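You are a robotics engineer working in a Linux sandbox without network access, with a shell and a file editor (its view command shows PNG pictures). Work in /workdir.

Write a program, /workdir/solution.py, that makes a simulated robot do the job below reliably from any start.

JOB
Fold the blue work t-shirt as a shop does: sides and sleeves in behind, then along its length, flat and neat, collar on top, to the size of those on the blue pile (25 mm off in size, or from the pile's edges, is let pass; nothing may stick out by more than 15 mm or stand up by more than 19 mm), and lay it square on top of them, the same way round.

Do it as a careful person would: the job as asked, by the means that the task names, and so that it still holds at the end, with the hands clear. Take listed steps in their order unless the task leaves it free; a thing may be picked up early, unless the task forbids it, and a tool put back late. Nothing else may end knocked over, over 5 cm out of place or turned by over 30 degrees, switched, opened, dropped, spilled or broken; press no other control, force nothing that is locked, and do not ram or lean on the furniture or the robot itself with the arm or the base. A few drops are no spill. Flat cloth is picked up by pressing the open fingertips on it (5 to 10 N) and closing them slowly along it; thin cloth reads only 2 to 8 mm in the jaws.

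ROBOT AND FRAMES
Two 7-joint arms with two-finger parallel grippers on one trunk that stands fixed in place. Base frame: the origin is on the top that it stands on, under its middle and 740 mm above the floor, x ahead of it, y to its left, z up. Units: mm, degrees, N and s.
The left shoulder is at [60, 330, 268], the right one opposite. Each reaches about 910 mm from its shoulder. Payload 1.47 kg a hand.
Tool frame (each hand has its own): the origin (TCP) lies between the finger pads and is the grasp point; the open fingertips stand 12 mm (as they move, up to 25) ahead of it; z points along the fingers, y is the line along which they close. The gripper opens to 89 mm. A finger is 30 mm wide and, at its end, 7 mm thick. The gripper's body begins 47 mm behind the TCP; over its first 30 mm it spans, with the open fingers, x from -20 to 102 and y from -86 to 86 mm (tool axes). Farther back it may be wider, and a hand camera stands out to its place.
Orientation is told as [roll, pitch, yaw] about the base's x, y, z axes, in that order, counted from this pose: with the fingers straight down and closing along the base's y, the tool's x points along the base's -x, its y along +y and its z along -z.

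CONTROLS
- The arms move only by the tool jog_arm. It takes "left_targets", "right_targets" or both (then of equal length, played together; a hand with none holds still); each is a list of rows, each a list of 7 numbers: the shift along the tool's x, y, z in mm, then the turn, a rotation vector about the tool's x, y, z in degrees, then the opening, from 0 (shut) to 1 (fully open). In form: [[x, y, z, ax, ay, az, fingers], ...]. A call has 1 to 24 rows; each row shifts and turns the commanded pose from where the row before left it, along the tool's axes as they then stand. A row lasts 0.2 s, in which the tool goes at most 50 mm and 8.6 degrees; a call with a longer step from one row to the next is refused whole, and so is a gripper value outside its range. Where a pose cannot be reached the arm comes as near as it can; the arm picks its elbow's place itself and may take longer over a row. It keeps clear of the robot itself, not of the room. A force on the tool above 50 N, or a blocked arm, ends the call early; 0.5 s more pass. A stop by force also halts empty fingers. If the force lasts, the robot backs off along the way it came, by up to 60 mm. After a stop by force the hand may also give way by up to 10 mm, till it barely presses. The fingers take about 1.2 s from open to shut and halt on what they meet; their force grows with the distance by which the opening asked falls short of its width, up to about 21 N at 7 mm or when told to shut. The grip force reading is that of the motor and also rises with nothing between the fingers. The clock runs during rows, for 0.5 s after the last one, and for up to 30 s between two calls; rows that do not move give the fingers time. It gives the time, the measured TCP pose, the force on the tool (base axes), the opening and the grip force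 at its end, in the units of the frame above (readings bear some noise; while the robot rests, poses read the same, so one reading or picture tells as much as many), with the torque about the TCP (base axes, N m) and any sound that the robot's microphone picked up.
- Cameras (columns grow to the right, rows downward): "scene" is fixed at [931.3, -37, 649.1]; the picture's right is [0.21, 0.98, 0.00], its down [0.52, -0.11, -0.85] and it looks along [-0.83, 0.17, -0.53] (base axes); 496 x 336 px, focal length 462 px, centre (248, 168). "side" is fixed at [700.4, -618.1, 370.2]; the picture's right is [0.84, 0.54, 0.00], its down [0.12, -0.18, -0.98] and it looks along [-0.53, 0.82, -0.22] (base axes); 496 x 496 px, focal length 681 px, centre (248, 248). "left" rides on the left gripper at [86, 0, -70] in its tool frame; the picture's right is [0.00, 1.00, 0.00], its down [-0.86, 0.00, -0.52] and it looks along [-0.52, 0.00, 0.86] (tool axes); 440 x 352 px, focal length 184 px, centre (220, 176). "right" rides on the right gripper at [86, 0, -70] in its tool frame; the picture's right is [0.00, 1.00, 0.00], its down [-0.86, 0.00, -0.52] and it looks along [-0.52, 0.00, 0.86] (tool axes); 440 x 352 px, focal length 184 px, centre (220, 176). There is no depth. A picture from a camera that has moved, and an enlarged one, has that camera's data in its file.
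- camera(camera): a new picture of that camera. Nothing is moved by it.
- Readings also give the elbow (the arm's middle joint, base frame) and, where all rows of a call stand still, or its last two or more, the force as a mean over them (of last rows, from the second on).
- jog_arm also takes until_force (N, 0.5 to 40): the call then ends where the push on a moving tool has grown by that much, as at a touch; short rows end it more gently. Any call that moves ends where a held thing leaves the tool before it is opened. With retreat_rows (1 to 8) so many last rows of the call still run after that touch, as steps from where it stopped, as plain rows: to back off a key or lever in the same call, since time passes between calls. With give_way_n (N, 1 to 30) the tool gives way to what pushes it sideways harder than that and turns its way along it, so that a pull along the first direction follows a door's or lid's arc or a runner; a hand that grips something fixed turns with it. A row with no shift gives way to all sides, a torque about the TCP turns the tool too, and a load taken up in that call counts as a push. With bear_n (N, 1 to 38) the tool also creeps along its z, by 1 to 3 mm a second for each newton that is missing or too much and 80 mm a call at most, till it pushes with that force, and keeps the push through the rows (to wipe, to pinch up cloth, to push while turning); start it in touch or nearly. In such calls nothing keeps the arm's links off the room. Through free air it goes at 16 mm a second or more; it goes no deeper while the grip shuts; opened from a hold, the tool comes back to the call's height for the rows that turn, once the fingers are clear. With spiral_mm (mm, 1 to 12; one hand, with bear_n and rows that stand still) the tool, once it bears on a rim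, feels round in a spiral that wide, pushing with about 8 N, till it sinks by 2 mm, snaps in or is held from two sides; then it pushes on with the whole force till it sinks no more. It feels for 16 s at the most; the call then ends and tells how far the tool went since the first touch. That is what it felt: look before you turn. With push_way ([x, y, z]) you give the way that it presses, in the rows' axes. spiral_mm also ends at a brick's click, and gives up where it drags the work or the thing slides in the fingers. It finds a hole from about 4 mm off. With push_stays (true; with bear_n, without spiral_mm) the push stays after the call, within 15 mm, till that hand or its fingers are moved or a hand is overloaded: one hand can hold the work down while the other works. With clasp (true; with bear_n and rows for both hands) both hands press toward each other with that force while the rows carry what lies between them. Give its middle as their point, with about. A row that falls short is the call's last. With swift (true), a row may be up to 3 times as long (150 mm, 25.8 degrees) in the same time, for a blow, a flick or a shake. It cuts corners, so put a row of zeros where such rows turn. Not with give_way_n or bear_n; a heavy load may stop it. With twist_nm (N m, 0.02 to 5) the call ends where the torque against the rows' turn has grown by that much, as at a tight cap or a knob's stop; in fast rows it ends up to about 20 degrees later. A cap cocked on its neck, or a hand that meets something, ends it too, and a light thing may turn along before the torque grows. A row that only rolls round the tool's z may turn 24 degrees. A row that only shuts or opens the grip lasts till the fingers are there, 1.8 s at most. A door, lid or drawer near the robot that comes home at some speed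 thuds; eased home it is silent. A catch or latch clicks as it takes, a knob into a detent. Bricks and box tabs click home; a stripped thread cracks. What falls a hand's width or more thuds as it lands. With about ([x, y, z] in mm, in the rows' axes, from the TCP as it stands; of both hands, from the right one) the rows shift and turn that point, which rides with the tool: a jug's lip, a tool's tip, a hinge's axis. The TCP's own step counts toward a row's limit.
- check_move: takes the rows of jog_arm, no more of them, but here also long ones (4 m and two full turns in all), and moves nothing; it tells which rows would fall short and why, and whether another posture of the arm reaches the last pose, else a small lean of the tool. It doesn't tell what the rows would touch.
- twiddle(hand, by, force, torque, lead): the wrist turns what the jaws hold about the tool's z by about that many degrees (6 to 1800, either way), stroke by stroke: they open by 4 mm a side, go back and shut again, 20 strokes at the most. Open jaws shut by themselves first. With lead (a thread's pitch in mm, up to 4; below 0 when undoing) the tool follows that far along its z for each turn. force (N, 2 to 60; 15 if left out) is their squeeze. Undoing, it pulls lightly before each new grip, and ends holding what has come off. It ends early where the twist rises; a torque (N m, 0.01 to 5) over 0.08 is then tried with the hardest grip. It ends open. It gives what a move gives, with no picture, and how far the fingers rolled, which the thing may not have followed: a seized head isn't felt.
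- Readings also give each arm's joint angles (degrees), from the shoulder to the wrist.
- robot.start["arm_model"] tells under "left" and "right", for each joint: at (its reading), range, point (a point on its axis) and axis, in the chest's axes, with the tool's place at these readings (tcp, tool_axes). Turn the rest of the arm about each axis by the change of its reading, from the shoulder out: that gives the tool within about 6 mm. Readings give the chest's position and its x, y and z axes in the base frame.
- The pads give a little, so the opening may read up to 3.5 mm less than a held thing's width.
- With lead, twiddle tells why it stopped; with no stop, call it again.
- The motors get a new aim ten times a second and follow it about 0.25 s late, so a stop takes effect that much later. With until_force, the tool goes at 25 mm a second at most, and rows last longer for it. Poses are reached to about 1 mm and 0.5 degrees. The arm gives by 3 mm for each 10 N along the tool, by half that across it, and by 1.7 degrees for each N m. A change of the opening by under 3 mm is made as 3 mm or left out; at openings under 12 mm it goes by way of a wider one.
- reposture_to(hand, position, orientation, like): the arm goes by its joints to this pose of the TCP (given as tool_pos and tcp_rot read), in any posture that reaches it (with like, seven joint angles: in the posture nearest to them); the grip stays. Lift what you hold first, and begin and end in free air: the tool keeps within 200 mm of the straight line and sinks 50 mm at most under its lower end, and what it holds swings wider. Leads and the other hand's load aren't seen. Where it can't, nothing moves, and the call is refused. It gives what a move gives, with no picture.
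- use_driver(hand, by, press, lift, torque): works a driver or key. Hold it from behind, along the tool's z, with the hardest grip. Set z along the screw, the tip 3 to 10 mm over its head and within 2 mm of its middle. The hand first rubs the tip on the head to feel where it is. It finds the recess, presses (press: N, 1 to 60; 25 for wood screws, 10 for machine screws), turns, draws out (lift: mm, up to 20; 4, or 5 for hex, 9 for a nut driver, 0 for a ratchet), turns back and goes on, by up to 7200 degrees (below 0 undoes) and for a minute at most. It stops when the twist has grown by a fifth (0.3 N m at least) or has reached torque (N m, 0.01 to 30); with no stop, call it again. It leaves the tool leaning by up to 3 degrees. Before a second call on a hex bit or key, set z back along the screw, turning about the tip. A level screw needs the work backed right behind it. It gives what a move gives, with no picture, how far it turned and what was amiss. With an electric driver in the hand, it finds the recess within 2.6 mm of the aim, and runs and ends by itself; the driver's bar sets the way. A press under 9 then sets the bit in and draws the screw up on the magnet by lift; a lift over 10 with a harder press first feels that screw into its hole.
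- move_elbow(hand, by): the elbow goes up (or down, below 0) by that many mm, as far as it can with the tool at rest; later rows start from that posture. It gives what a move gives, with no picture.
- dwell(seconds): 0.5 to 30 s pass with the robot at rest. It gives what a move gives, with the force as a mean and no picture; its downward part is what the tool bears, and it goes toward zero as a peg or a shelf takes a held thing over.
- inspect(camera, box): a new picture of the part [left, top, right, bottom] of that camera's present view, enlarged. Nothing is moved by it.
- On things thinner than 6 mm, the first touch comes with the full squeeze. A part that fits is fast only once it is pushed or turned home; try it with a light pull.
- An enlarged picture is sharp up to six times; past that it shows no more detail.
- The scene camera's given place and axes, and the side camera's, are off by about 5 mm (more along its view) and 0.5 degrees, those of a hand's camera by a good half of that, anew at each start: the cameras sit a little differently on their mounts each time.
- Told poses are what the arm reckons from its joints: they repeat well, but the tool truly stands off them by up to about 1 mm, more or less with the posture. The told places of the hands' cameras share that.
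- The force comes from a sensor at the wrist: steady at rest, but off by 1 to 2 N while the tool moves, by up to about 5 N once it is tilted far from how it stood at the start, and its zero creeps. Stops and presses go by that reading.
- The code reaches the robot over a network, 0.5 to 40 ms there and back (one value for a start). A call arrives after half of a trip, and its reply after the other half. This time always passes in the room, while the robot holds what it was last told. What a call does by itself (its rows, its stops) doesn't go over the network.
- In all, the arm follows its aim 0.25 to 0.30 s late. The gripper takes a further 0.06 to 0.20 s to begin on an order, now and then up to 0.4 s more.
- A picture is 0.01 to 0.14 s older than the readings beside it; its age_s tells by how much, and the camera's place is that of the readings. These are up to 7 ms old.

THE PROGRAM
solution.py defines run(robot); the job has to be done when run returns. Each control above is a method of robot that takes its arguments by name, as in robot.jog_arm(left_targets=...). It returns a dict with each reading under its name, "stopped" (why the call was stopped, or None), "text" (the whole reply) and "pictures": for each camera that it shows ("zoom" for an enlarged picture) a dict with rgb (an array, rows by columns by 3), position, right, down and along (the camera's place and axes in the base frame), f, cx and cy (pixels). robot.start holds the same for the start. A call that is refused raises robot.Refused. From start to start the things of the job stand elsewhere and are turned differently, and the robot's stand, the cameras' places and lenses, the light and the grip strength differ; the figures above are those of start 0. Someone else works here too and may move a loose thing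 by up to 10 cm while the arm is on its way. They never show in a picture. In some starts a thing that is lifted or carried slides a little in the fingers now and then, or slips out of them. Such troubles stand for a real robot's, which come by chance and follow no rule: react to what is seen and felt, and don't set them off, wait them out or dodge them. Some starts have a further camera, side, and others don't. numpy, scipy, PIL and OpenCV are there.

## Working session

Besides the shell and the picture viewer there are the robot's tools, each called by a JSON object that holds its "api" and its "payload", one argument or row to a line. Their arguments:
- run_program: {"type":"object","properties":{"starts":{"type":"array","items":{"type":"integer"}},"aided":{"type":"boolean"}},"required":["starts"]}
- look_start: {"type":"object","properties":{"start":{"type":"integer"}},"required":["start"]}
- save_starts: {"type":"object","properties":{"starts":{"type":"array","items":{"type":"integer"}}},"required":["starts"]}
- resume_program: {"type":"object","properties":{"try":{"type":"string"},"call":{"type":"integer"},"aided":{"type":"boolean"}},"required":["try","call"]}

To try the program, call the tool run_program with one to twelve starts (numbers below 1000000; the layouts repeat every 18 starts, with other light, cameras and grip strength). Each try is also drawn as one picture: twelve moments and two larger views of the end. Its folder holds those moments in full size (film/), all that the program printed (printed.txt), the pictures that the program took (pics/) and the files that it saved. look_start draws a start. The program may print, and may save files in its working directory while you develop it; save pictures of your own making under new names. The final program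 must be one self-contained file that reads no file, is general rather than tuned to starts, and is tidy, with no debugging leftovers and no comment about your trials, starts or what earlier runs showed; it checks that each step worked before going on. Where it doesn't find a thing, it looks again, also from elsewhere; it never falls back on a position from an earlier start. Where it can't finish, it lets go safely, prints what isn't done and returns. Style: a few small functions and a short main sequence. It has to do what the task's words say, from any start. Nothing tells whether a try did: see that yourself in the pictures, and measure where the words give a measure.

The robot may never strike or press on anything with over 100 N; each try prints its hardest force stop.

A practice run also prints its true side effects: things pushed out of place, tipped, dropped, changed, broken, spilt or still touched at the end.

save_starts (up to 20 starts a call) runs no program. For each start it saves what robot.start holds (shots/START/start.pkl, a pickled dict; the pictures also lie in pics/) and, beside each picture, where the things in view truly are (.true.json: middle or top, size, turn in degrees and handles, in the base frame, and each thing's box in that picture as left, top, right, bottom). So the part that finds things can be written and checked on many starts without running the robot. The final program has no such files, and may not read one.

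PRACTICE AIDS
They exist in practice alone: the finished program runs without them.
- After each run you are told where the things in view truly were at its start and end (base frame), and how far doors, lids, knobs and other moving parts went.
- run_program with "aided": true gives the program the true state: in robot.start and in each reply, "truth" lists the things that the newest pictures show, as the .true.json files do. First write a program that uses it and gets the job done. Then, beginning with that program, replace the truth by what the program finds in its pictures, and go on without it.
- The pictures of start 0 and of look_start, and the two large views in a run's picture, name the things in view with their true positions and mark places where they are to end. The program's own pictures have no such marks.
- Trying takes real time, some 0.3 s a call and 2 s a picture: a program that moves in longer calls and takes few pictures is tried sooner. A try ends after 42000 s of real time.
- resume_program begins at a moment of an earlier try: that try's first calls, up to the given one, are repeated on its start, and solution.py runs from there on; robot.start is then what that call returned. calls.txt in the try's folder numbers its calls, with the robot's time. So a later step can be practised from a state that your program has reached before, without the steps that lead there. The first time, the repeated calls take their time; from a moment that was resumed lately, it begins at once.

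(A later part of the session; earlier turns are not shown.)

```bash
cd /workdir/dev; cat src/wrap.py; echo ------; cat src/var.py; echo -----; cat fake2.py; echo ----; cat lc.py; echo ----; cat hm.py; echo; echo ---; cat st.py; cat corners.py
```

```text
# ---------------------------------------------------------------- development logging
import time as _time, pickle as _pickle
def UV(p): return (BENCH.T@np.array([*p[:3]] if len(p)>2 else [*p,0],float))
def _work(rep):
    w=[x for x in rep.get('truth') or [] if 'work' in x['name']]
    return w[0] if w else None
_A=Arms
class Arms(_A):
    tag=''
    def __init__(s,robot):
        if 'arm_model' not in robot.start: print('no arm model')
        super().__init__(robot); s.t0=_time.time(); s.n=0; s.real=type(robot).__name__!='Fake'
        s.opening={h:(0. if s.state[h+'_gripper_width']<11 else min(1,s.state[h+'_gripper_width']/88.9)) for h in HANDS}
        globals()['_arms']=s
    def log(s,*a):
        if s.real:
            with open('log.txt','a') as f: print(*a,file=f)
        elif s.robot.verbose: print('   #',*a) if not str(a[0])[:1].isdigit() and 'pic' not in str(a[0]) else None
    def call(s,control,**kw):
        try: r=super().call(control,**kw)
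        except s.robot.Refused as e:
            s.log('REFUSED',control,str(e)[:300]); raise
        s.n+=1
        if control in('camera','inspect'):
            w=_work(r); f=[x for x in r.get('truth') or [] if 'folded' in x['name']]
            s.log('   pic',s.n,kw['camera'],*( [[UV(c).round().astype(int).tolist() for c in w['own_corners']+[w['neck']]],'top',w['top_z']] if w else []),*[f"pile{UV(x['centre']).round().astype(int).tolist()}/{x['yaw']-45:.0f}" for x in f])
        else:
            l=s.state
            s.log(f"{s.n} {s.tag} t{l['time']} r{_time.time()-s.t0:.0f}",*[f"|{h[0]} {s.tips(h).round().astype(int).tolist()} F{UV(l[h+'_wrist_force']).round(1).tolist()} w{l[h+'_gripper_width']} q{np.round(l[h+'_joint angles']).astype(int).tolist()}" for h in HANDS], r.get('stopped') or '', r.get('text','')[r.get('text','').find('short')-80:][:200].replace('\n',' ') if 'short' in r.get('text','') else '')
        return r
def _tagged(name):
    f=globals()[name]
    def g(arms,*a,**k):
        old=arms.tag; arms.tag=name
        if not arms.real: arms.robot.tag=name; arms.robot.before(name,*a)
        try: r=f(arms,*a,**k)
        except Trouble as t: arms.log('TROUBLE',name,t); raise
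        if not arms.real: arms.robot.after(name,*a); arms.robot.tag=old
        arms.tag=old
        if name=='find_pile':
            arms.log('PILE',r.origin.round(1),round(r.way-90,1),round(r.width),round(r.length))
            if not a or a[0] is None: _vary(arms,r); arms.home=r
        if name=='push_pile': arms.log('PUSH',np.round(a[1]))
        if name in STEREO and arms.real:
            for c,rot,yaw in STEREO[name]:
                if c[0]>400: arms.reposture('left',tips_at((750,-100),250,facing(-20)))
                else: arms.reposture('left',tips_at((560,0),300,facing(-50)))
                stereo(arms,np.array(c,float),rot,0,name[:6],'right',yaw)
        return r
    globals()[name]=g
for _n in 'find_pile find_shirt spread turn_over fold_other_side fold_length push_pile lay_on_pile let_go'.split(): _tagged(_n)
STEREO={'fold_length':[((230,-190),93,10)]}
_carry=carry
def carry(arms,stations,step=48):
    try: _carry(arms,stations,step)
    finally:
        if arms.tag in SNAP: snap(arms)
_shots=[]
def stereo(arms,centre,rot,base,tag='',hand='left',yaw=None,ahead=False):
    yaw=(-75 if centre[0]>450 else -110) if yaw is None else yaw
    axes=facing(yaw,31*unit(yaw)); Z=[]; old=arms.tag; arms.tag='stereo'
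    if not arms.real: arms.robot.tag='stereo'
    for i,d in enumerate(((20,20),(130,60),(90,-70),(-40,-90)) if ahead else ((-70,60),(70,60),(70,-60),(-70,-60))):
        pose=(np.array([*(centre+d[0]*unit(rot)+d[1]*unit(rot+90)-(0 if ahead else 35)*unit(yaw)),base+(340 if ahead else 300)])-axes@CAMERA,axes,1)
        if i==0: arms.reposture(hand,pose); arms.move(**{hand:[pose]})
        else: arms.move(**{hand:[pose]})
        if arms.real:
            r=arms.call('inspect',camera=hand,box=[50,20,390,292]); Z.append({k:np.array(v) for k,v in r['pictures']['zoom'].items()})
    if arms.real:
        w=_work(r); f=[x for x in r.get('truth') or [] if 'folded' in x['name']]
        if f and base>0: centre,rot=UV(f[0]['centre'])[:2],f[0]['yaw']-45
        _shots.append(dict(tag=tag,centre=centre,rot=rot,base=base,Z=Z,work=w)); _pickle.dump(_shots,open('stereo.pkl','wb'))
    arms.tag=old
def snap(arms):
    if arms.real:
        for c in ('scene','side'):
            try: arms.call('camera',camera=c)
            except arms.robot.Refused: pass
_check=check_result
def check_result(arms,pile):
    arms.tag='check'
    if not arms.real: arms.robot.tag='check'
    try: return _check(arms,pile)
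    finally: arms.pile=pile
_LAY={0:(699,-64,0),1:(771,-83,9),2:(785,-115,2),3:(797,-101,2),4:(713,-97,3),5:(784,-33,-9),6:(794,-86,18),7:(785,-112,-6),8:(783,-107,-1),9:(801,-135,5),10:(776,-104,-9),11:(769,-88,-6),12:(784,-108,-12),13:(794,-46,-2),14:(776,-94,2),15:(776,-54,1),16:(690,-65,16),17:(769,-37,0)}
def _vary(arms,pile):
    d={k:np.linalg.norm([*(pile.origin-p[:2]),3*(pile.way-90-p[2])]) for k,p in _LAY.items()}; k=min(d,key=d.get)
    if d[k]>12: k=12
    V.update(VAR.get(k,{})); arms.log('LAYOUT',k,V)
SNAP=[]; VAR={}

_run=run
def run(robot):
    _run(robot); a=_arms
    if hasattr(a,'pile'): p=find_pile_end(a); stereo(a,p[0],p[1],39,'end',yaw=-40)
def find_pile_end(a): return a.home.origin,a.home.way-90
------
SNAP=['turn_over','fold_other_side','fold_length','lay_on_pile']
STEREO['fold_length']=[((290,-200),93,10)]
Da=dict(); Db=dict(d_in=24,d_back=45); Dc=dict(d_splay=40,d_in=28,d_back=22,d_lean=20); Dd=dict(d_splay=70,d_in=48,d_back=20,d_lean=15); De=dict(d_in=14,d_back=35,d_open=.5)
Ea=dict(); Eb=dict(e_press=5); Ec=dict(e_splay=90,e_in=32,e_open=.55,e_leans=(0,0),e_swivel=40,e_pleat=5); Ed=dict(e_splay=90,e_in=20,e_open=.7,e_leans=(0,0),e_swivel=40,e_pleat=5); Ee=dict(e_open=.6,e_pleat=12)
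VAR={0:{**Da,**Ea},1:{**Da,**Ec,'sag':10},2:{**Da,**Eb,'c_roll':40},3:{**Da,**Ed,'c_roll':5},4:{**Db,**Ea,'sag':40},6:{**Db,**Ee,'c_in':10},
     7:{**Dc,**Ea,'c_ten':10},8:{**Dc,**Ec,'c_roll':40},9:{**Dc,**Eb,'sag':10},10:{**Dd,**Ee},11:{**Dd,**Ed,'c_in':10},13:{**De,**Ea,'c_ten':10}}
-----
"""fake robot with drawn pictures"""
from fake import *
from v import PILES,cv2
import fake
def U(d): return np.array([np.cos(np.radians(d)),np.sin(np.radians(d))])
def put(poly,o,w): return np.array([o+a*U(w)+b*U(w+90) for a,b in poly])
HEAP=[(0,0),(45,88),(110,95),(105,130),(150,140),(175,185),(400,75),(545,10),(535,-20),(300,-105),(155,-125),(118,-112),(140,-75)]
def shirt(l,r):
    def half(h): return [(-485,232),(-105,232),(-100,300),(20,350),(145,138),(170,90),(187,80),(165,30)] if h is None else [(-485,h),(145,h+8),(170,90),(187,80),(165,30)]
    return half(l)+[(a,-b) for a,b in half(r)[::-1]]
PILE=[(-175,137),(125,137),(150,110),(175,75),(160,0),(175,-75),(150,-110),(125,-137),(-175,-137)]
TEXT=[(-8,-80),(8,-80),(8,80),(-8,80)]
class Fake(fake.Fake):
    put=staticmethod(put); shirt=staticmethod(shirt); TEXT=TEXT
    def __init__(s,n,verbose=True,pile=None):
        super().__init__(n,verbose); u,v,r=pile or PILES.get(n,(780,-40,0)); s.pile=[np.array([u,v],float),r+90]
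        t=[x for x in s.start['truth'] if 'work' in x['name']][0]
        ref=np.array([[306,-102],[327,81],[339,0],[133,-120],[102,93],[444,310]],float); cur=np.array([c[:2] for c in t['own_corners']]+[t['neck'][:2],t['corners'][0][:2]])
        A=ref-ref.mean(0); Bm=cur-cur.mean(0); th=np.arctan2((A[:,0]*Bm[:,1]-A[:,1]*Bm[:,0]).sum(),(A*Bm).sum()); M=np.array([[np.cos(th),-np.sin(th)],[np.sin(th),np.cos(th)]])
        s.cloth=put(HEAP,UV(M@([146,-130]-ref.mean(0))+cur.mean(0)),np.degrees(th)+10.5); s.text=None; s.rel=None
    def jog_arm(s,**kw):
        if s.g['right']==0 and kw.get('right_targets') and kw['right_targets'][0][6]>0:
            s.rel={h:UV((lambda p,R:p+25*R[:,2])(*s.k[h].fk(s.q[h])[:2])) for h in s.k}
        return super().jog_arm(**kw)
    def before(s,name,*a): pass
    def after(s,name,*a):
        if name=='spread': s.w=8; s.o=s.rel['right']+468*U(8)-225*U(98); s.cloth=put(shirt(None,None),s.o,s.w); s.text=put(TEXT,s.o,s.w)
        elif name=='turn_over': s.w=3; s.o=s.rel['right']+465*U(3)+130*U(93); s.cloth=put(shirt(None,130),s.o,s.w); s.text=None
        elif name=='fold_other_side': s.o=s.o+55*U(93); s.cloth=put(shirt(132,132),s.o,s.w)
        elif name=='fold_length': c=(s.rel['right']+s.rel['left'])/2+125*U(3); s.cloth=put(PILE,c,183); s.text=put(TEXT,c,183)
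        elif name=='push_pile': s.pile[0]=s.pile[0]+a[1]
        elif name=='lay_on_pile': s.cloth=None; s.text=None
    def camera(s,camera):
        from lib import project,W
        r=super().camera(camera); p=r['pictures'][camera]
        if camera in s.k:
            U_,V_=np.meshgrid(np.arange(440)+.5,np.arange(352)+.5)
            from lib import backproject
            im=np.full((352,440,3),150,np.uint8)
            for poly,z,col in ((s.cloth,5,(70,110,170)),(s.text,5,(230,230,230)),(put(PILE,*s.pile),36,(70,110,170))):
                if poly is None: continue
                m=np.zeros((1000,1600),np.uint8); cv2.fillPoly(m,[np.int32(poly+[400,500])],1)
                P=UV(backproject(p,np.dstack([U_,V_]),z)); k=cv2.remap(m,np.float32(P[...,0]+400),np.float32(P[...,1]+500),cv2.INTER_NEAREST)>0
                im[k&((P[...,1]>-362))]=col
            p['rgb']=im
        return r
if __name__=='__main__':
    for n in map(int,sys.argv[2:]):
        G={}; exec(open('/workdir/solution.py').read(),G)
        f=Fake(n,int(sys.argv[1])); print('start',n)
        try: G['run'](f)
        except Exception as e:
            import traceback; traceback.print_exc()
        print(round(f.t),f.worst)
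----
"""lc.py run tag [starts]: compact log of a stage"""
import sys,glob,re
run,tag=int(sys.argv[1]),sys.argv[2]; S=sys.argv[3:] or sorted(r.split('start')[-1] for r in glob.glob(f'/workdir/runs/{run:03d}_*'))
for s in S:
    print('--',s); on=False; last=None
    for l in open(f'/workdir/runs/{run:03d}_start{s}/log.txt'):
        m=re.match(r'(\d+) (\w*) t',l)
        if m:
            on=any(m.group(2).startswith(t) for t in tag.split(','))
            if on:
                x=re.findall(r'\|. (\[.*?\]) F(\[.*?\]) w([\d.]+) q\[.*?\]',l); rest=l[l.rfind(']')+1:].strip()
                if 'pinch' in sys.argv[0] or True:
                    print(m.group(1),*[f"{a.replace(' ','')} Fz{eval(b)[2]} w{c}" for a,b,c in x],rest[:90])
        elif on and 'pic' in l:
            t=re.search(r'\[\[.*\]\] top [\d.]+',l); t=t.group(0).replace(' ','') if t else None
            if t and t!=last and 'side' not in l: print('    ',t)
            last=t
        elif on: print('  ',l.strip()[:100])
----
"""hm.py run starts... : stereo height maps of the finished package"""
from v import *
import re
from scipy import ndimage
def truthpile(r):
    L=[l for l in open(r+'/log.txt') if 'pile[' in l]; m=re.search(r'pile\[(-?\d+), (-?\d+), 29\]/(-?\d+)',L[-1]); return tuple(map(int,m.groups()))
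def heightmap(Z,pile,res=1.0,half=(190,220),zs=np.arange(-4,115,1.5),win=9):
    views=[dict(p,rgb=p['rgb'].astype(np.float32).mean(-1)) for p in Z]
    cost=[]
    for z in zs:
        ims=[pileview(p,pile,z,res,half,False) for p in views]; ok=[i>3 for i in ims]
        hs=[]
        for i in ims:
            h=cv2.GaussianBlur(i,(0,0),0.8)-cv2.GaussianBlur(i,(0,0),4); hs.append(h/np.sqrt(cv2.GaussianBlur(h*h,(0,0),4)+0.3))
        num=0;den=0
        for a in range(len(ims)):
            for b in range(a):
                w=cv2.erode((ok[a]&ok[b]).astype(np.uint8),np.ones((13,13))).astype(np.float32)
                num=num+hs[a]*hs[b]*w; den=den+w
        cost.append(cv2.GaussianBlur(num/np.maximum(den,1),(0,0),win/2.5))
    C=np.array(cost)
    # semi-global smoothing
    def sgm(C,axis):
        C=np.moveaxis(C,axis,1); out=np.zeros_like(C)
        for rng in (range(C.shape[1]),range(C.shape[1]-1,-1,-1)):
            prev=None
            for i in rng:
                c=C[:,i]
                if prev is not None:
                    m=prev.max(0); nb=np.maximum(np.vstack([prev[1:],prev[-1:]]),np.vstack([prev[:1],prev[:-1]]))
                    c=c+np.maximum(np.maximum(prev,nb-0.25),m-4)-m
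                out[:,i]+=c; prev=c
        return np.moveaxis(out,1,axis)
    S=sgm(C,1)+sgm(C,2)
    H=ndimage.median_filter(zs[S.argmax(0)],7)
    cols=[]
    u,v,rot=pile; a=np.radians(rot)
    X,Y=np.meshgrid(np.arange(-half[0],half[0],res),np.arange(half[1],-half[1],-res))
    U=u+X*np.cos(a)-Y*np.sin(a); V=v+X*np.sin(a)+Y*np.cos(a)
    P=np.stack([(U-V)*S2,(U+V)*S2,H],-1); best=np.full(H.shape,1e9); col=np.zeros(H.shape+(3,),np.uint8)
    for p in Z:
        uv=np.nan_to_num(project(p,P),nan=-99).astype(np.float32)-.5
        im=cv2.remap(p['rgb'],uv[...,0],uv[...,1],cv2.INTER_CUBIC); d=np.linalg.norm(P-p['position'],axis=-1)+1e4*(cv2.erode(im.sum(-1).astype(np.float32),np.ones((5,5)))<12)
        k=d<best; col[k]=im[k]; best[k]=d[k]
    return H,col,X,Y
def nofingers(p):
    im=p['rgb'].copy(); f=cv2.GaussianBlur(im.astype(np.float32),(0,0),1.5); h=im.shape[0]
    blue=(f[...,2]-f[...,0])>.16*(f[...,2]+f[...,0]+40)
    m=~blue&(f.max(-1)<95); m[:int(h*.66)]=0
    m=ndimage.binary_dilation(ndimage.binary_opening(m,iterations=3),iterations=12); im=np.maximum(im,1); im[m]=0
    return dict(p,rgb=im,mask=m)
def job(a):
    name,S=a; Z=[nofingers(p) for p in S['Z']]; base=S['base']; pile=(*S['centre'],S['rot'])
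    H,col,X,Y=heightmap(Z,pile,1.25,zs=np.arange(-4,base+70,1.5))
    f=col.astype(float); blue=(f[...,2]-f[...,0])>.16*(f[...,2]+f[...,0]+40); blue=ndimage.binary_fill_holes(ndimage.binary_opening(blue,iterations=2))
    m=blue&(H>base+4); core=ndimage.binary_erosion(m,iterations=8)
    c=cv2.applyColorMap(np.clip((H-base)/50*255,0,255).astype(np.uint8),cv2.COLORMAP_TURBO)[...,::-1].copy(); c[~blue]=0
    col=np.clip(col*1.3,0,255).astype(np.uint8); w=S['work']
    q=lambda x,y:(int((x+190)/1.25),int((220-y)/1.25))
    for im in (c,col): cv2.rectangle(im,q(-143,186),q(143,-186),(255,255,255),1)
    K=''
    if w:
        for k in w['own_corners']+[w['neck']]:
            d=UV(k[:2])-S['centre']; a=np.radians(S['rot']); x,y=d@(np.cos(a),np.sin(a)),d@(-np.sin(a),np.cos(a)); cv2.circle(col,q(x,y),3,(255,60,60),-1); K+=f" ({x:.0f},{y:.0f},{k[2]-base:.0f})"
    return col,c,f"{name} {S['tag']} top {w['top_z']-base if w else 0:.0f} med {np.median(H[core])-base:.0f} p99 {np.percentile(H[core],99)-base:.0f}",K
if __name__=='__main__':
    from multiprocessing import Pool
    J=[]
    for run in sys.argv[1].split(','):
        for r in sorted(glob.glob(f'/workdir/runs/{int(run):03d}_*/stereo.pkl'),key=lambda r:int(r.split('start')[-1].split('/')[0])):
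            s=r.split('start')[-1].split('/')[0]
            J+=[(f'{run}/{s}',S) for S in pickle.load(open(r,'rb')) if all((a==s or a==S['tag']) for a in sys.argv[2:3]) or s in sys.argv[2:]]
    cv2.setNumThreads(1)
    R=Pool(2).map(job,J); ims=[];names=[]
    for a,b,n,K in R: ims+=[a,b]; names+=['',n]; print(n,K)
    sheet(ims,6 if len(J)>2 else 4,304,names=names,asp=352/304,gain=1)

---
"""st.py run k starts... : k-th survey (0 heap, 1 after A, ...) of each start"""
from v import *
def surveys(run,s):
    P=pics(f'/workdir/runs/{run:03d}_start{s}'); out=[]
    for a,b in zip(P,P[1:]):
        if 'left' in a['name'] and 'right' in b['name'] and a['position'][2]>400 and b['position'][2]>400: out.append((a,b))
    return out
def topv(pair,u=(-200,760),v=(-400,220),res=1.5,z=6):
    U,V=np.meshgrid(np.arange(u[0],u[1],res),np.arange(v[1],v[0],-res)); P=np.stack([(U-V)*S2,(U+V)*S2,np.full(U.shape,z)],-1)
    ims=[]
    for p in pair:
        uv=np.nan_to_num(project(p,P),nan=-99).astype(np.float32)-.5
        ims.append(cv2.remap(p['rgb'][:208],uv[...,0],uv[...,1],cv2.INTER_CUBIC))
    im=np.where(U[...,None]>310,ims[0],ims[1])
    return grid_uv(np.ascontiguousarray(im),u,v,res,200)
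if __name__=='__main__':
    run,k=int(sys.argv[1]),int(sys.argv[2]); S=list(map(int,sys.argv[3:])) or sorted(int(r.split('start')[-1]) for r in glob.glob(f'/workdir/runs/{run:03d}_*'))
    ims=[]
    for s in S:
        sv=surveys(run,s); ims.append(topv(sv[k]) if k<len(sv) else np.zeros((10,10,3),np.uint8))
    sheet(ims,3,640,names=list(map(str,S)),asp=620/960,gain=1.25)
import sys,glob,re,ast,numpy as np
for run in sys.argv[1:]:
  for r in sorted(glob.glob(f'/workdir/runs/{int(run):03d}_*'),key=lambda r:int(r.split('start')[-1])):
    try: L=[l for l in open(r+'/log.txt') if 'pile[' in l and ' top ' in l]
    except: continue
    if not L: continue
    l=L[-1]; m=re.search(r'pile\[(-?\d+), (-?\d+), 29\]/(-?\d+)',l)
    if not m: continue
    u,v,rot=map(int,m.groups()); C=np.array(ast.literal_eval(l[l.index('[['):l.index(']]')+2]),float)
    a=np.radians(rot); d=C[:,:2]-(u,v); X=d@(np.cos(a),np.sin(a)); Y=d@(-np.sin(a),np.cos(a))
    if abs(X[4])<100: print(r.split('/')[-1].ljust(12),*[f"({x:4.0f},{y:4.0f},{z:3.0f})" for x,y,z in zip(X,Y,C[:,2])],l.split(' top ')[1].split()[0])
```

```bash
cd /workdir/dev; sed -n 1,255p src/main.py | diff - <(sed -n 1,240p src/main_faceup.py) | head -120; ls ../runs | tr '\n' ' '; cat fin.py; cat v.py; nproc
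```

```text
20,25c20,22
< AXIS = 3          # the way that the shirt points while it is folded
< SIDE = 240        # from the shirt's middle to its side seams
< V = dict(tension=20, hem_half=130, top_half=138, front=-396, high=500, sag=25, last=6,
<          c_in=0, c_yaw=10, c_open=0.36, c_up=125, drag=55, loop=14, c_ten=0, c_roll=25,
<          d_in=26, d_back=26, d_splay=90, d_lean=14, d_swivel=0, d_over=5, d_open=0.4, d_up=290, d_top=620, trail=462, length=362, d_loop=14, d_ten=6,
<          e_back=85, e_in=30, e_splay=15, e_leans=(-8, 20), e_swivel=0, e_pleat=20, e_open=0.8, e_force=10, e_ten=4, e_press=0, e_reach=840, e_drag=10)
---
> AXIS = 15         # the way that the shirt points while its sides are folded
> V = dict(rise=0, tip=6, tension=24, narrower=16, near=58, far=46, extra=12, kink=10, twist=0, tilt=4, longer=-2,
>          bias=4, top=332, step=48, nudge=38, hang=5, last=0, regrip=5, open=0.6, roll=0)
65,73d61
< def reaching(hand, place, height, yaw, lean):
<     """The pose that has the fingertips at a place and height, leant outward by as much more as the arm needs."""
<     for more in range(0, 47, 2):
<         pose = tips_at(place, height, facing(yaw, lean + more * unit(heading(place - BASE[hand]))))
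<         if overreach(hand, pose) < -20:
<             break
<     return pose
< 
< 
253,255d240
<         along = np.linspace(first, last, 25)
<         edges = [np.column_stack([along, self.side(sign, along)]).astype(np.float32) for sign in signs]
<         self.way += np.mean([heading(cv2.fitLine(edge, cv2.DIST_HUBER, 2, 0.01, 0.001)[:2, 0]) for edge in edges])
002_start2 003_start2 004_start2 005_start2 005_start7 005_start8 005_start9 006_start9 007_start0 007_start1 007_start13 007_start2 007_start3 007_start7 007_start8 007_start9 008_start9 009_start13 010_start13 010_start2 010_start5 010_start6 010_start9 011_start1 011_start11 011_start13 011_start14 011_start15 011_start2 011_start3 011_start4 011_start5 011_start7 011_start8 011_start9 012_start2 013_start7 014_start7 015_start7 016_start7 017_start0 017_start10 017_start12 017_start13 017_start16 017_start2 017_start3 017_start4 017_start5 017_start6 017_start7 017_start9 018_start0 018_start1 018_start11 018_start14 018_start15 018_start16 018_start2 018_start3 018_start4 018_start7 018_start8 018_start9 019_start9 020_start180 020_start181 020_start182 020_start183 020_start184 020_start186 020_start187 020_start188 020_start189 020_start190 020_start191 020_start193 """fin.py run starts... : final views"""
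from v import *
import re
def truthpile(r):
    L=[l for l in open(r+'/log.txt') if 'pile[' in l]; m=re.search(r'pile\[(-?\d+), (-?\d+), 29\]/(-?\d+)',L[-1]); return tuple(map(int,m.groups()))
run=int(sys.argv[1]); S=list(map(int,sys.argv[2:])) or sorted(int(r.split('start')[-1][:-9]) for r in glob.glob(f'/workdir/runs/{run:03d}_*/pile.pkl'))
ims=[];names=[]
for s in S:
    r=f'/workdir/runs/{run:03d}_start{s}'; P=pics(r); Z=[p for p in P if 'zoom' in p['name']]
    top=[l for l in open(r+'/log.txt') if ' top ' in l][-1].split(' top ')[1].split()[0]
    ims+= [pileview(Z[0],truthpile(r),55,res=1.1)]+[z['rgb'] for z in Z[5:6]]+[np.zeros((9,9,3),np.uint8)]*(1-len(Z[5:6])); names+=[f"{s} top {top}",""]
sheet(ims,6 if len(S)>3 else 3,320 if len(S)>3 else 500,names=names,asp=1.05,gain=1.2)
import sys,glob,json,os; sys.path.insert(0,'/workdir/dev')
from lib import *
def runs(): return sorted(glob.glob('/workdir/runs/*'),key=lambda s:int(s.split('/')[-1].split('_')[0]))
def last(): return runs()[-1]
def rd(n): return [r for r in runs() if int(r.split('/')[-1].split('_')[0])==int(n)][0]
def load(f):
    d={k:(np.array(v) if isinstance(v,list) else v) for k,v in json.load(open(f[:-4]+'.json')).items()}
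    d['rgb']=np.array(Image.open(f).convert('RGB')); d['name']=os.path.basename(f)[:-4]; return d
def pics(run,first=1):
    return [load(f) for f in sorted(glob.glob(run+'/pics/*.png')) if int(os.path.basename(f)[:3])>=first]
def sheet(ims,n=3,w=520,out='/workdir/dev/o.png',gain=1.25,names=None,asp=0.8):
    h=int(w*asp); T=[]
    for i,im in enumerate(ims):
        s=min(w/im.shape[1],h/im.shape[0]); t=np.zeros((h,w,3),np.uint8)
        r=cv2.resize(im,(int(im.shape[1]*s),int(im.shape[0]*s)),interpolation=cv2.INTER_AREA if s<1 else cv2.INTER_CUBIC); t[:r.shape[0],:r.shape[1]]=np.clip(r*float(gain),0,255)
        cv2.putText(t,names[i] if names else str(i),(4,16),0,0.5,(255,255,0),1); T.append(t)
    while len(T)%n: T.append(np.zeros_like(T[0]))
    Image.fromarray(np.vstack([np.hstack(T[i:i+n]) for i in range(0,len(T),n)])).save(out)
if __name__=='__main__':
    n=int(sys.argv[1]) if len(sys.argv)>1 else 3; w=int(sys.argv[2]) if len(sys.argv)>2 else 440
    p=pics(rd(sys.argv[3]) if len(sys.argv)>3 else last())
    sheet([q['rgb'] for q in p],n,w,names=[q['name'] for q in p])
def finger_mask(shape,opening=0.3):
    m=np.ones(shape[:2],np.uint8)
    m[312:]=0
    return m
def comp(ps,u=(-180,760),v=(-420,200),res=2,z=2):
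    U,V=np.meshgrid(np.arange(u[0],u[1],res),np.arange(v[1],v[0],-res)); P=np.stack([(U-V)*S2,(U+V)*S2,np.full(U.shape,z)],-1)
    out=np.zeros(U.shape+(3,),np.uint8); best=np.full(U.shape,-1e9)
    for p in ps:
        uv=np.nan_to_num(project(p,P),nan=-99).astype(np.float32)-.5
        im=cv2.remap(p['rgb'],uv[...,0],uv[...,1],cv2.INTER_CUBIC); f=im.astype(float)
        ok=(uv[...,0]>0)&(uv[...,0]<p['rgb'].shape[1]-1)&(uv[...,1]>0)&(uv[...,1]<p['rgb'].shape[0]*.88)
        blue=(f[...,2]-f[...,0])/(f.sum(-1)+30)>.1
        sc=np.where(ok,-np.linalg.norm(P-p['position'],axis=-1)-600*((uv[...,1]>200)&(np.abs(uv[...,0]-220)<150)&~blue),-1e8)
        k=sc>best; out[k]=im[k]; best[k]=sc[k]
    return out
def stage(run,S,pick,n=3,w=600,u=(-180,760),v=(-420,200),z=2,gain=1.2):
    ims=[]
    for s in S:
        P=pics(f'/workdir/runs/{run:03d}_start{s}'); L=[p for p in P if 'left' in p['name']]; R=[p for p in P if 'right' in p['name']]
        res=(u[1]-u[0])/w
        try: ims.append(grid_uv(comp(pick(L,R,P),u,v,res,z),u,v,res,200))
        except IndexError: ims.append(np.zeros((10,10,3),np.uint8))
    sheet(ims,n,w,names=[str(s) for s in S],asp=(v[1]-v[0])/(u[1]-u[0]),gain=gain)
PILES={0:(699,-64,0),1:(771,-83,9),2:(785,-115,2),3:(797,-101,2),4:(713,-97,3),5:(784,-33,-9),6:(794,-86,18),7:(785,-112,-6),8:(783,-107,-1),9:(801,-135,5),10:(776,-104,-9),11:(769,-88,-6),12:(784,-108,-12),13:(794,-46,-2),14:(776,-94,2),15:(776,-54,1),16:(690,-65,16),17:(769,-37,0)}
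def pileview(p,s,z,res=.8,half=(220,250),box=True):
    u,v,rot=PILES[s%18] if np.isscalar(s) else s; a=np.radians(rot)
    X,Y=np.meshgrid(np.arange(-half[0],half[0],res),np.arange(half[1],-half[1],-res))
    U=u+X*np.cos(a)-Y*np.sin(a); V=v+X*np.sin(a)+Y*np.cos(a)
    uv=np.nan_to_num(project(p,np.stack([(U-V)*S2,(U+V)*S2,np.full(U.shape,z)],-1)),nan=-99).astype(np.float32)-.5
    im=cv2.remap(p['rgb'],uv[...,0],uv[...,1],cv2.INTER_CUBIC)
    if box:
        c=lambda x,y:(int((x+half[0])/res),int((half[1]-y)/res))
        cv2.rectangle(im,c(-143,186),c(143,-186),(255,255,0),1); cv2.rectangle(im,c(-168,211),c(168,-211),(255,80,80),1); cv2.rectangle(im,c(-118,161),c(118,-161),(255,80,80),1)
    return im
2
```

```bash
cd /workdir/dev; python3 st.py 18 3; cp o.png o1.png; python3 fin.py 18; python3 corners.py 18
```

```text
018_start0   (-111, 141, 51) (  68, 112, 59) (  -8,  45, 45) ( -18,  55, 59) (  -8, 157, 41) 90.0
018_start1   ( -87, 139, 53) (  54, 134, 41) (  14,  40, 54) (  -9,  99, 67) (  40, 149, 43) 85.0
018_start2   ( -97, 176, 48) (  69, 164, 50) (  29,  91, 63) ( -36, 113, 56) (  29, 183, 38) 86.0
018_start3   (-128, 140, 51) (  54, 162, 47) ( -29,  67, 66) ( -12,  88, 52) (  16, 166, 42) 78.0
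018_start4   (-112, 164, 53) ( 125, 175, 40) (  -4,  62, 49) ( -21, 109, 44) (  31, 167, 47) 86.0
018_start7   (-129, 144, 41) ( 110, 143, 48) (   1,  43, 44) ( -75, 101, 55) (  -2, 162, 41) 93.0
018_start9   (-119, 163, 46) (  95, 165, 52) (  -9,  61, 52) ( -42,  91, 51) (  -4, 159, 46) 84.0
018_start11  ( -49,  86, 56) (  78, 167, 41) (  14, -35, 52) ( -12,  98, 52) (  77, 148, 45) 107.0
018_start15  (-152, 161, 25) (  90, 184, 43) (  18,  52, 52) ( -98, 121, 49) (  49, 163, 53) 77.0
018_start16  ( -72, 143, 50) (  98, 124, 49) (  33,  77, 46) (  -3,  98, 52) (  17, 189, 45) 92.0
```

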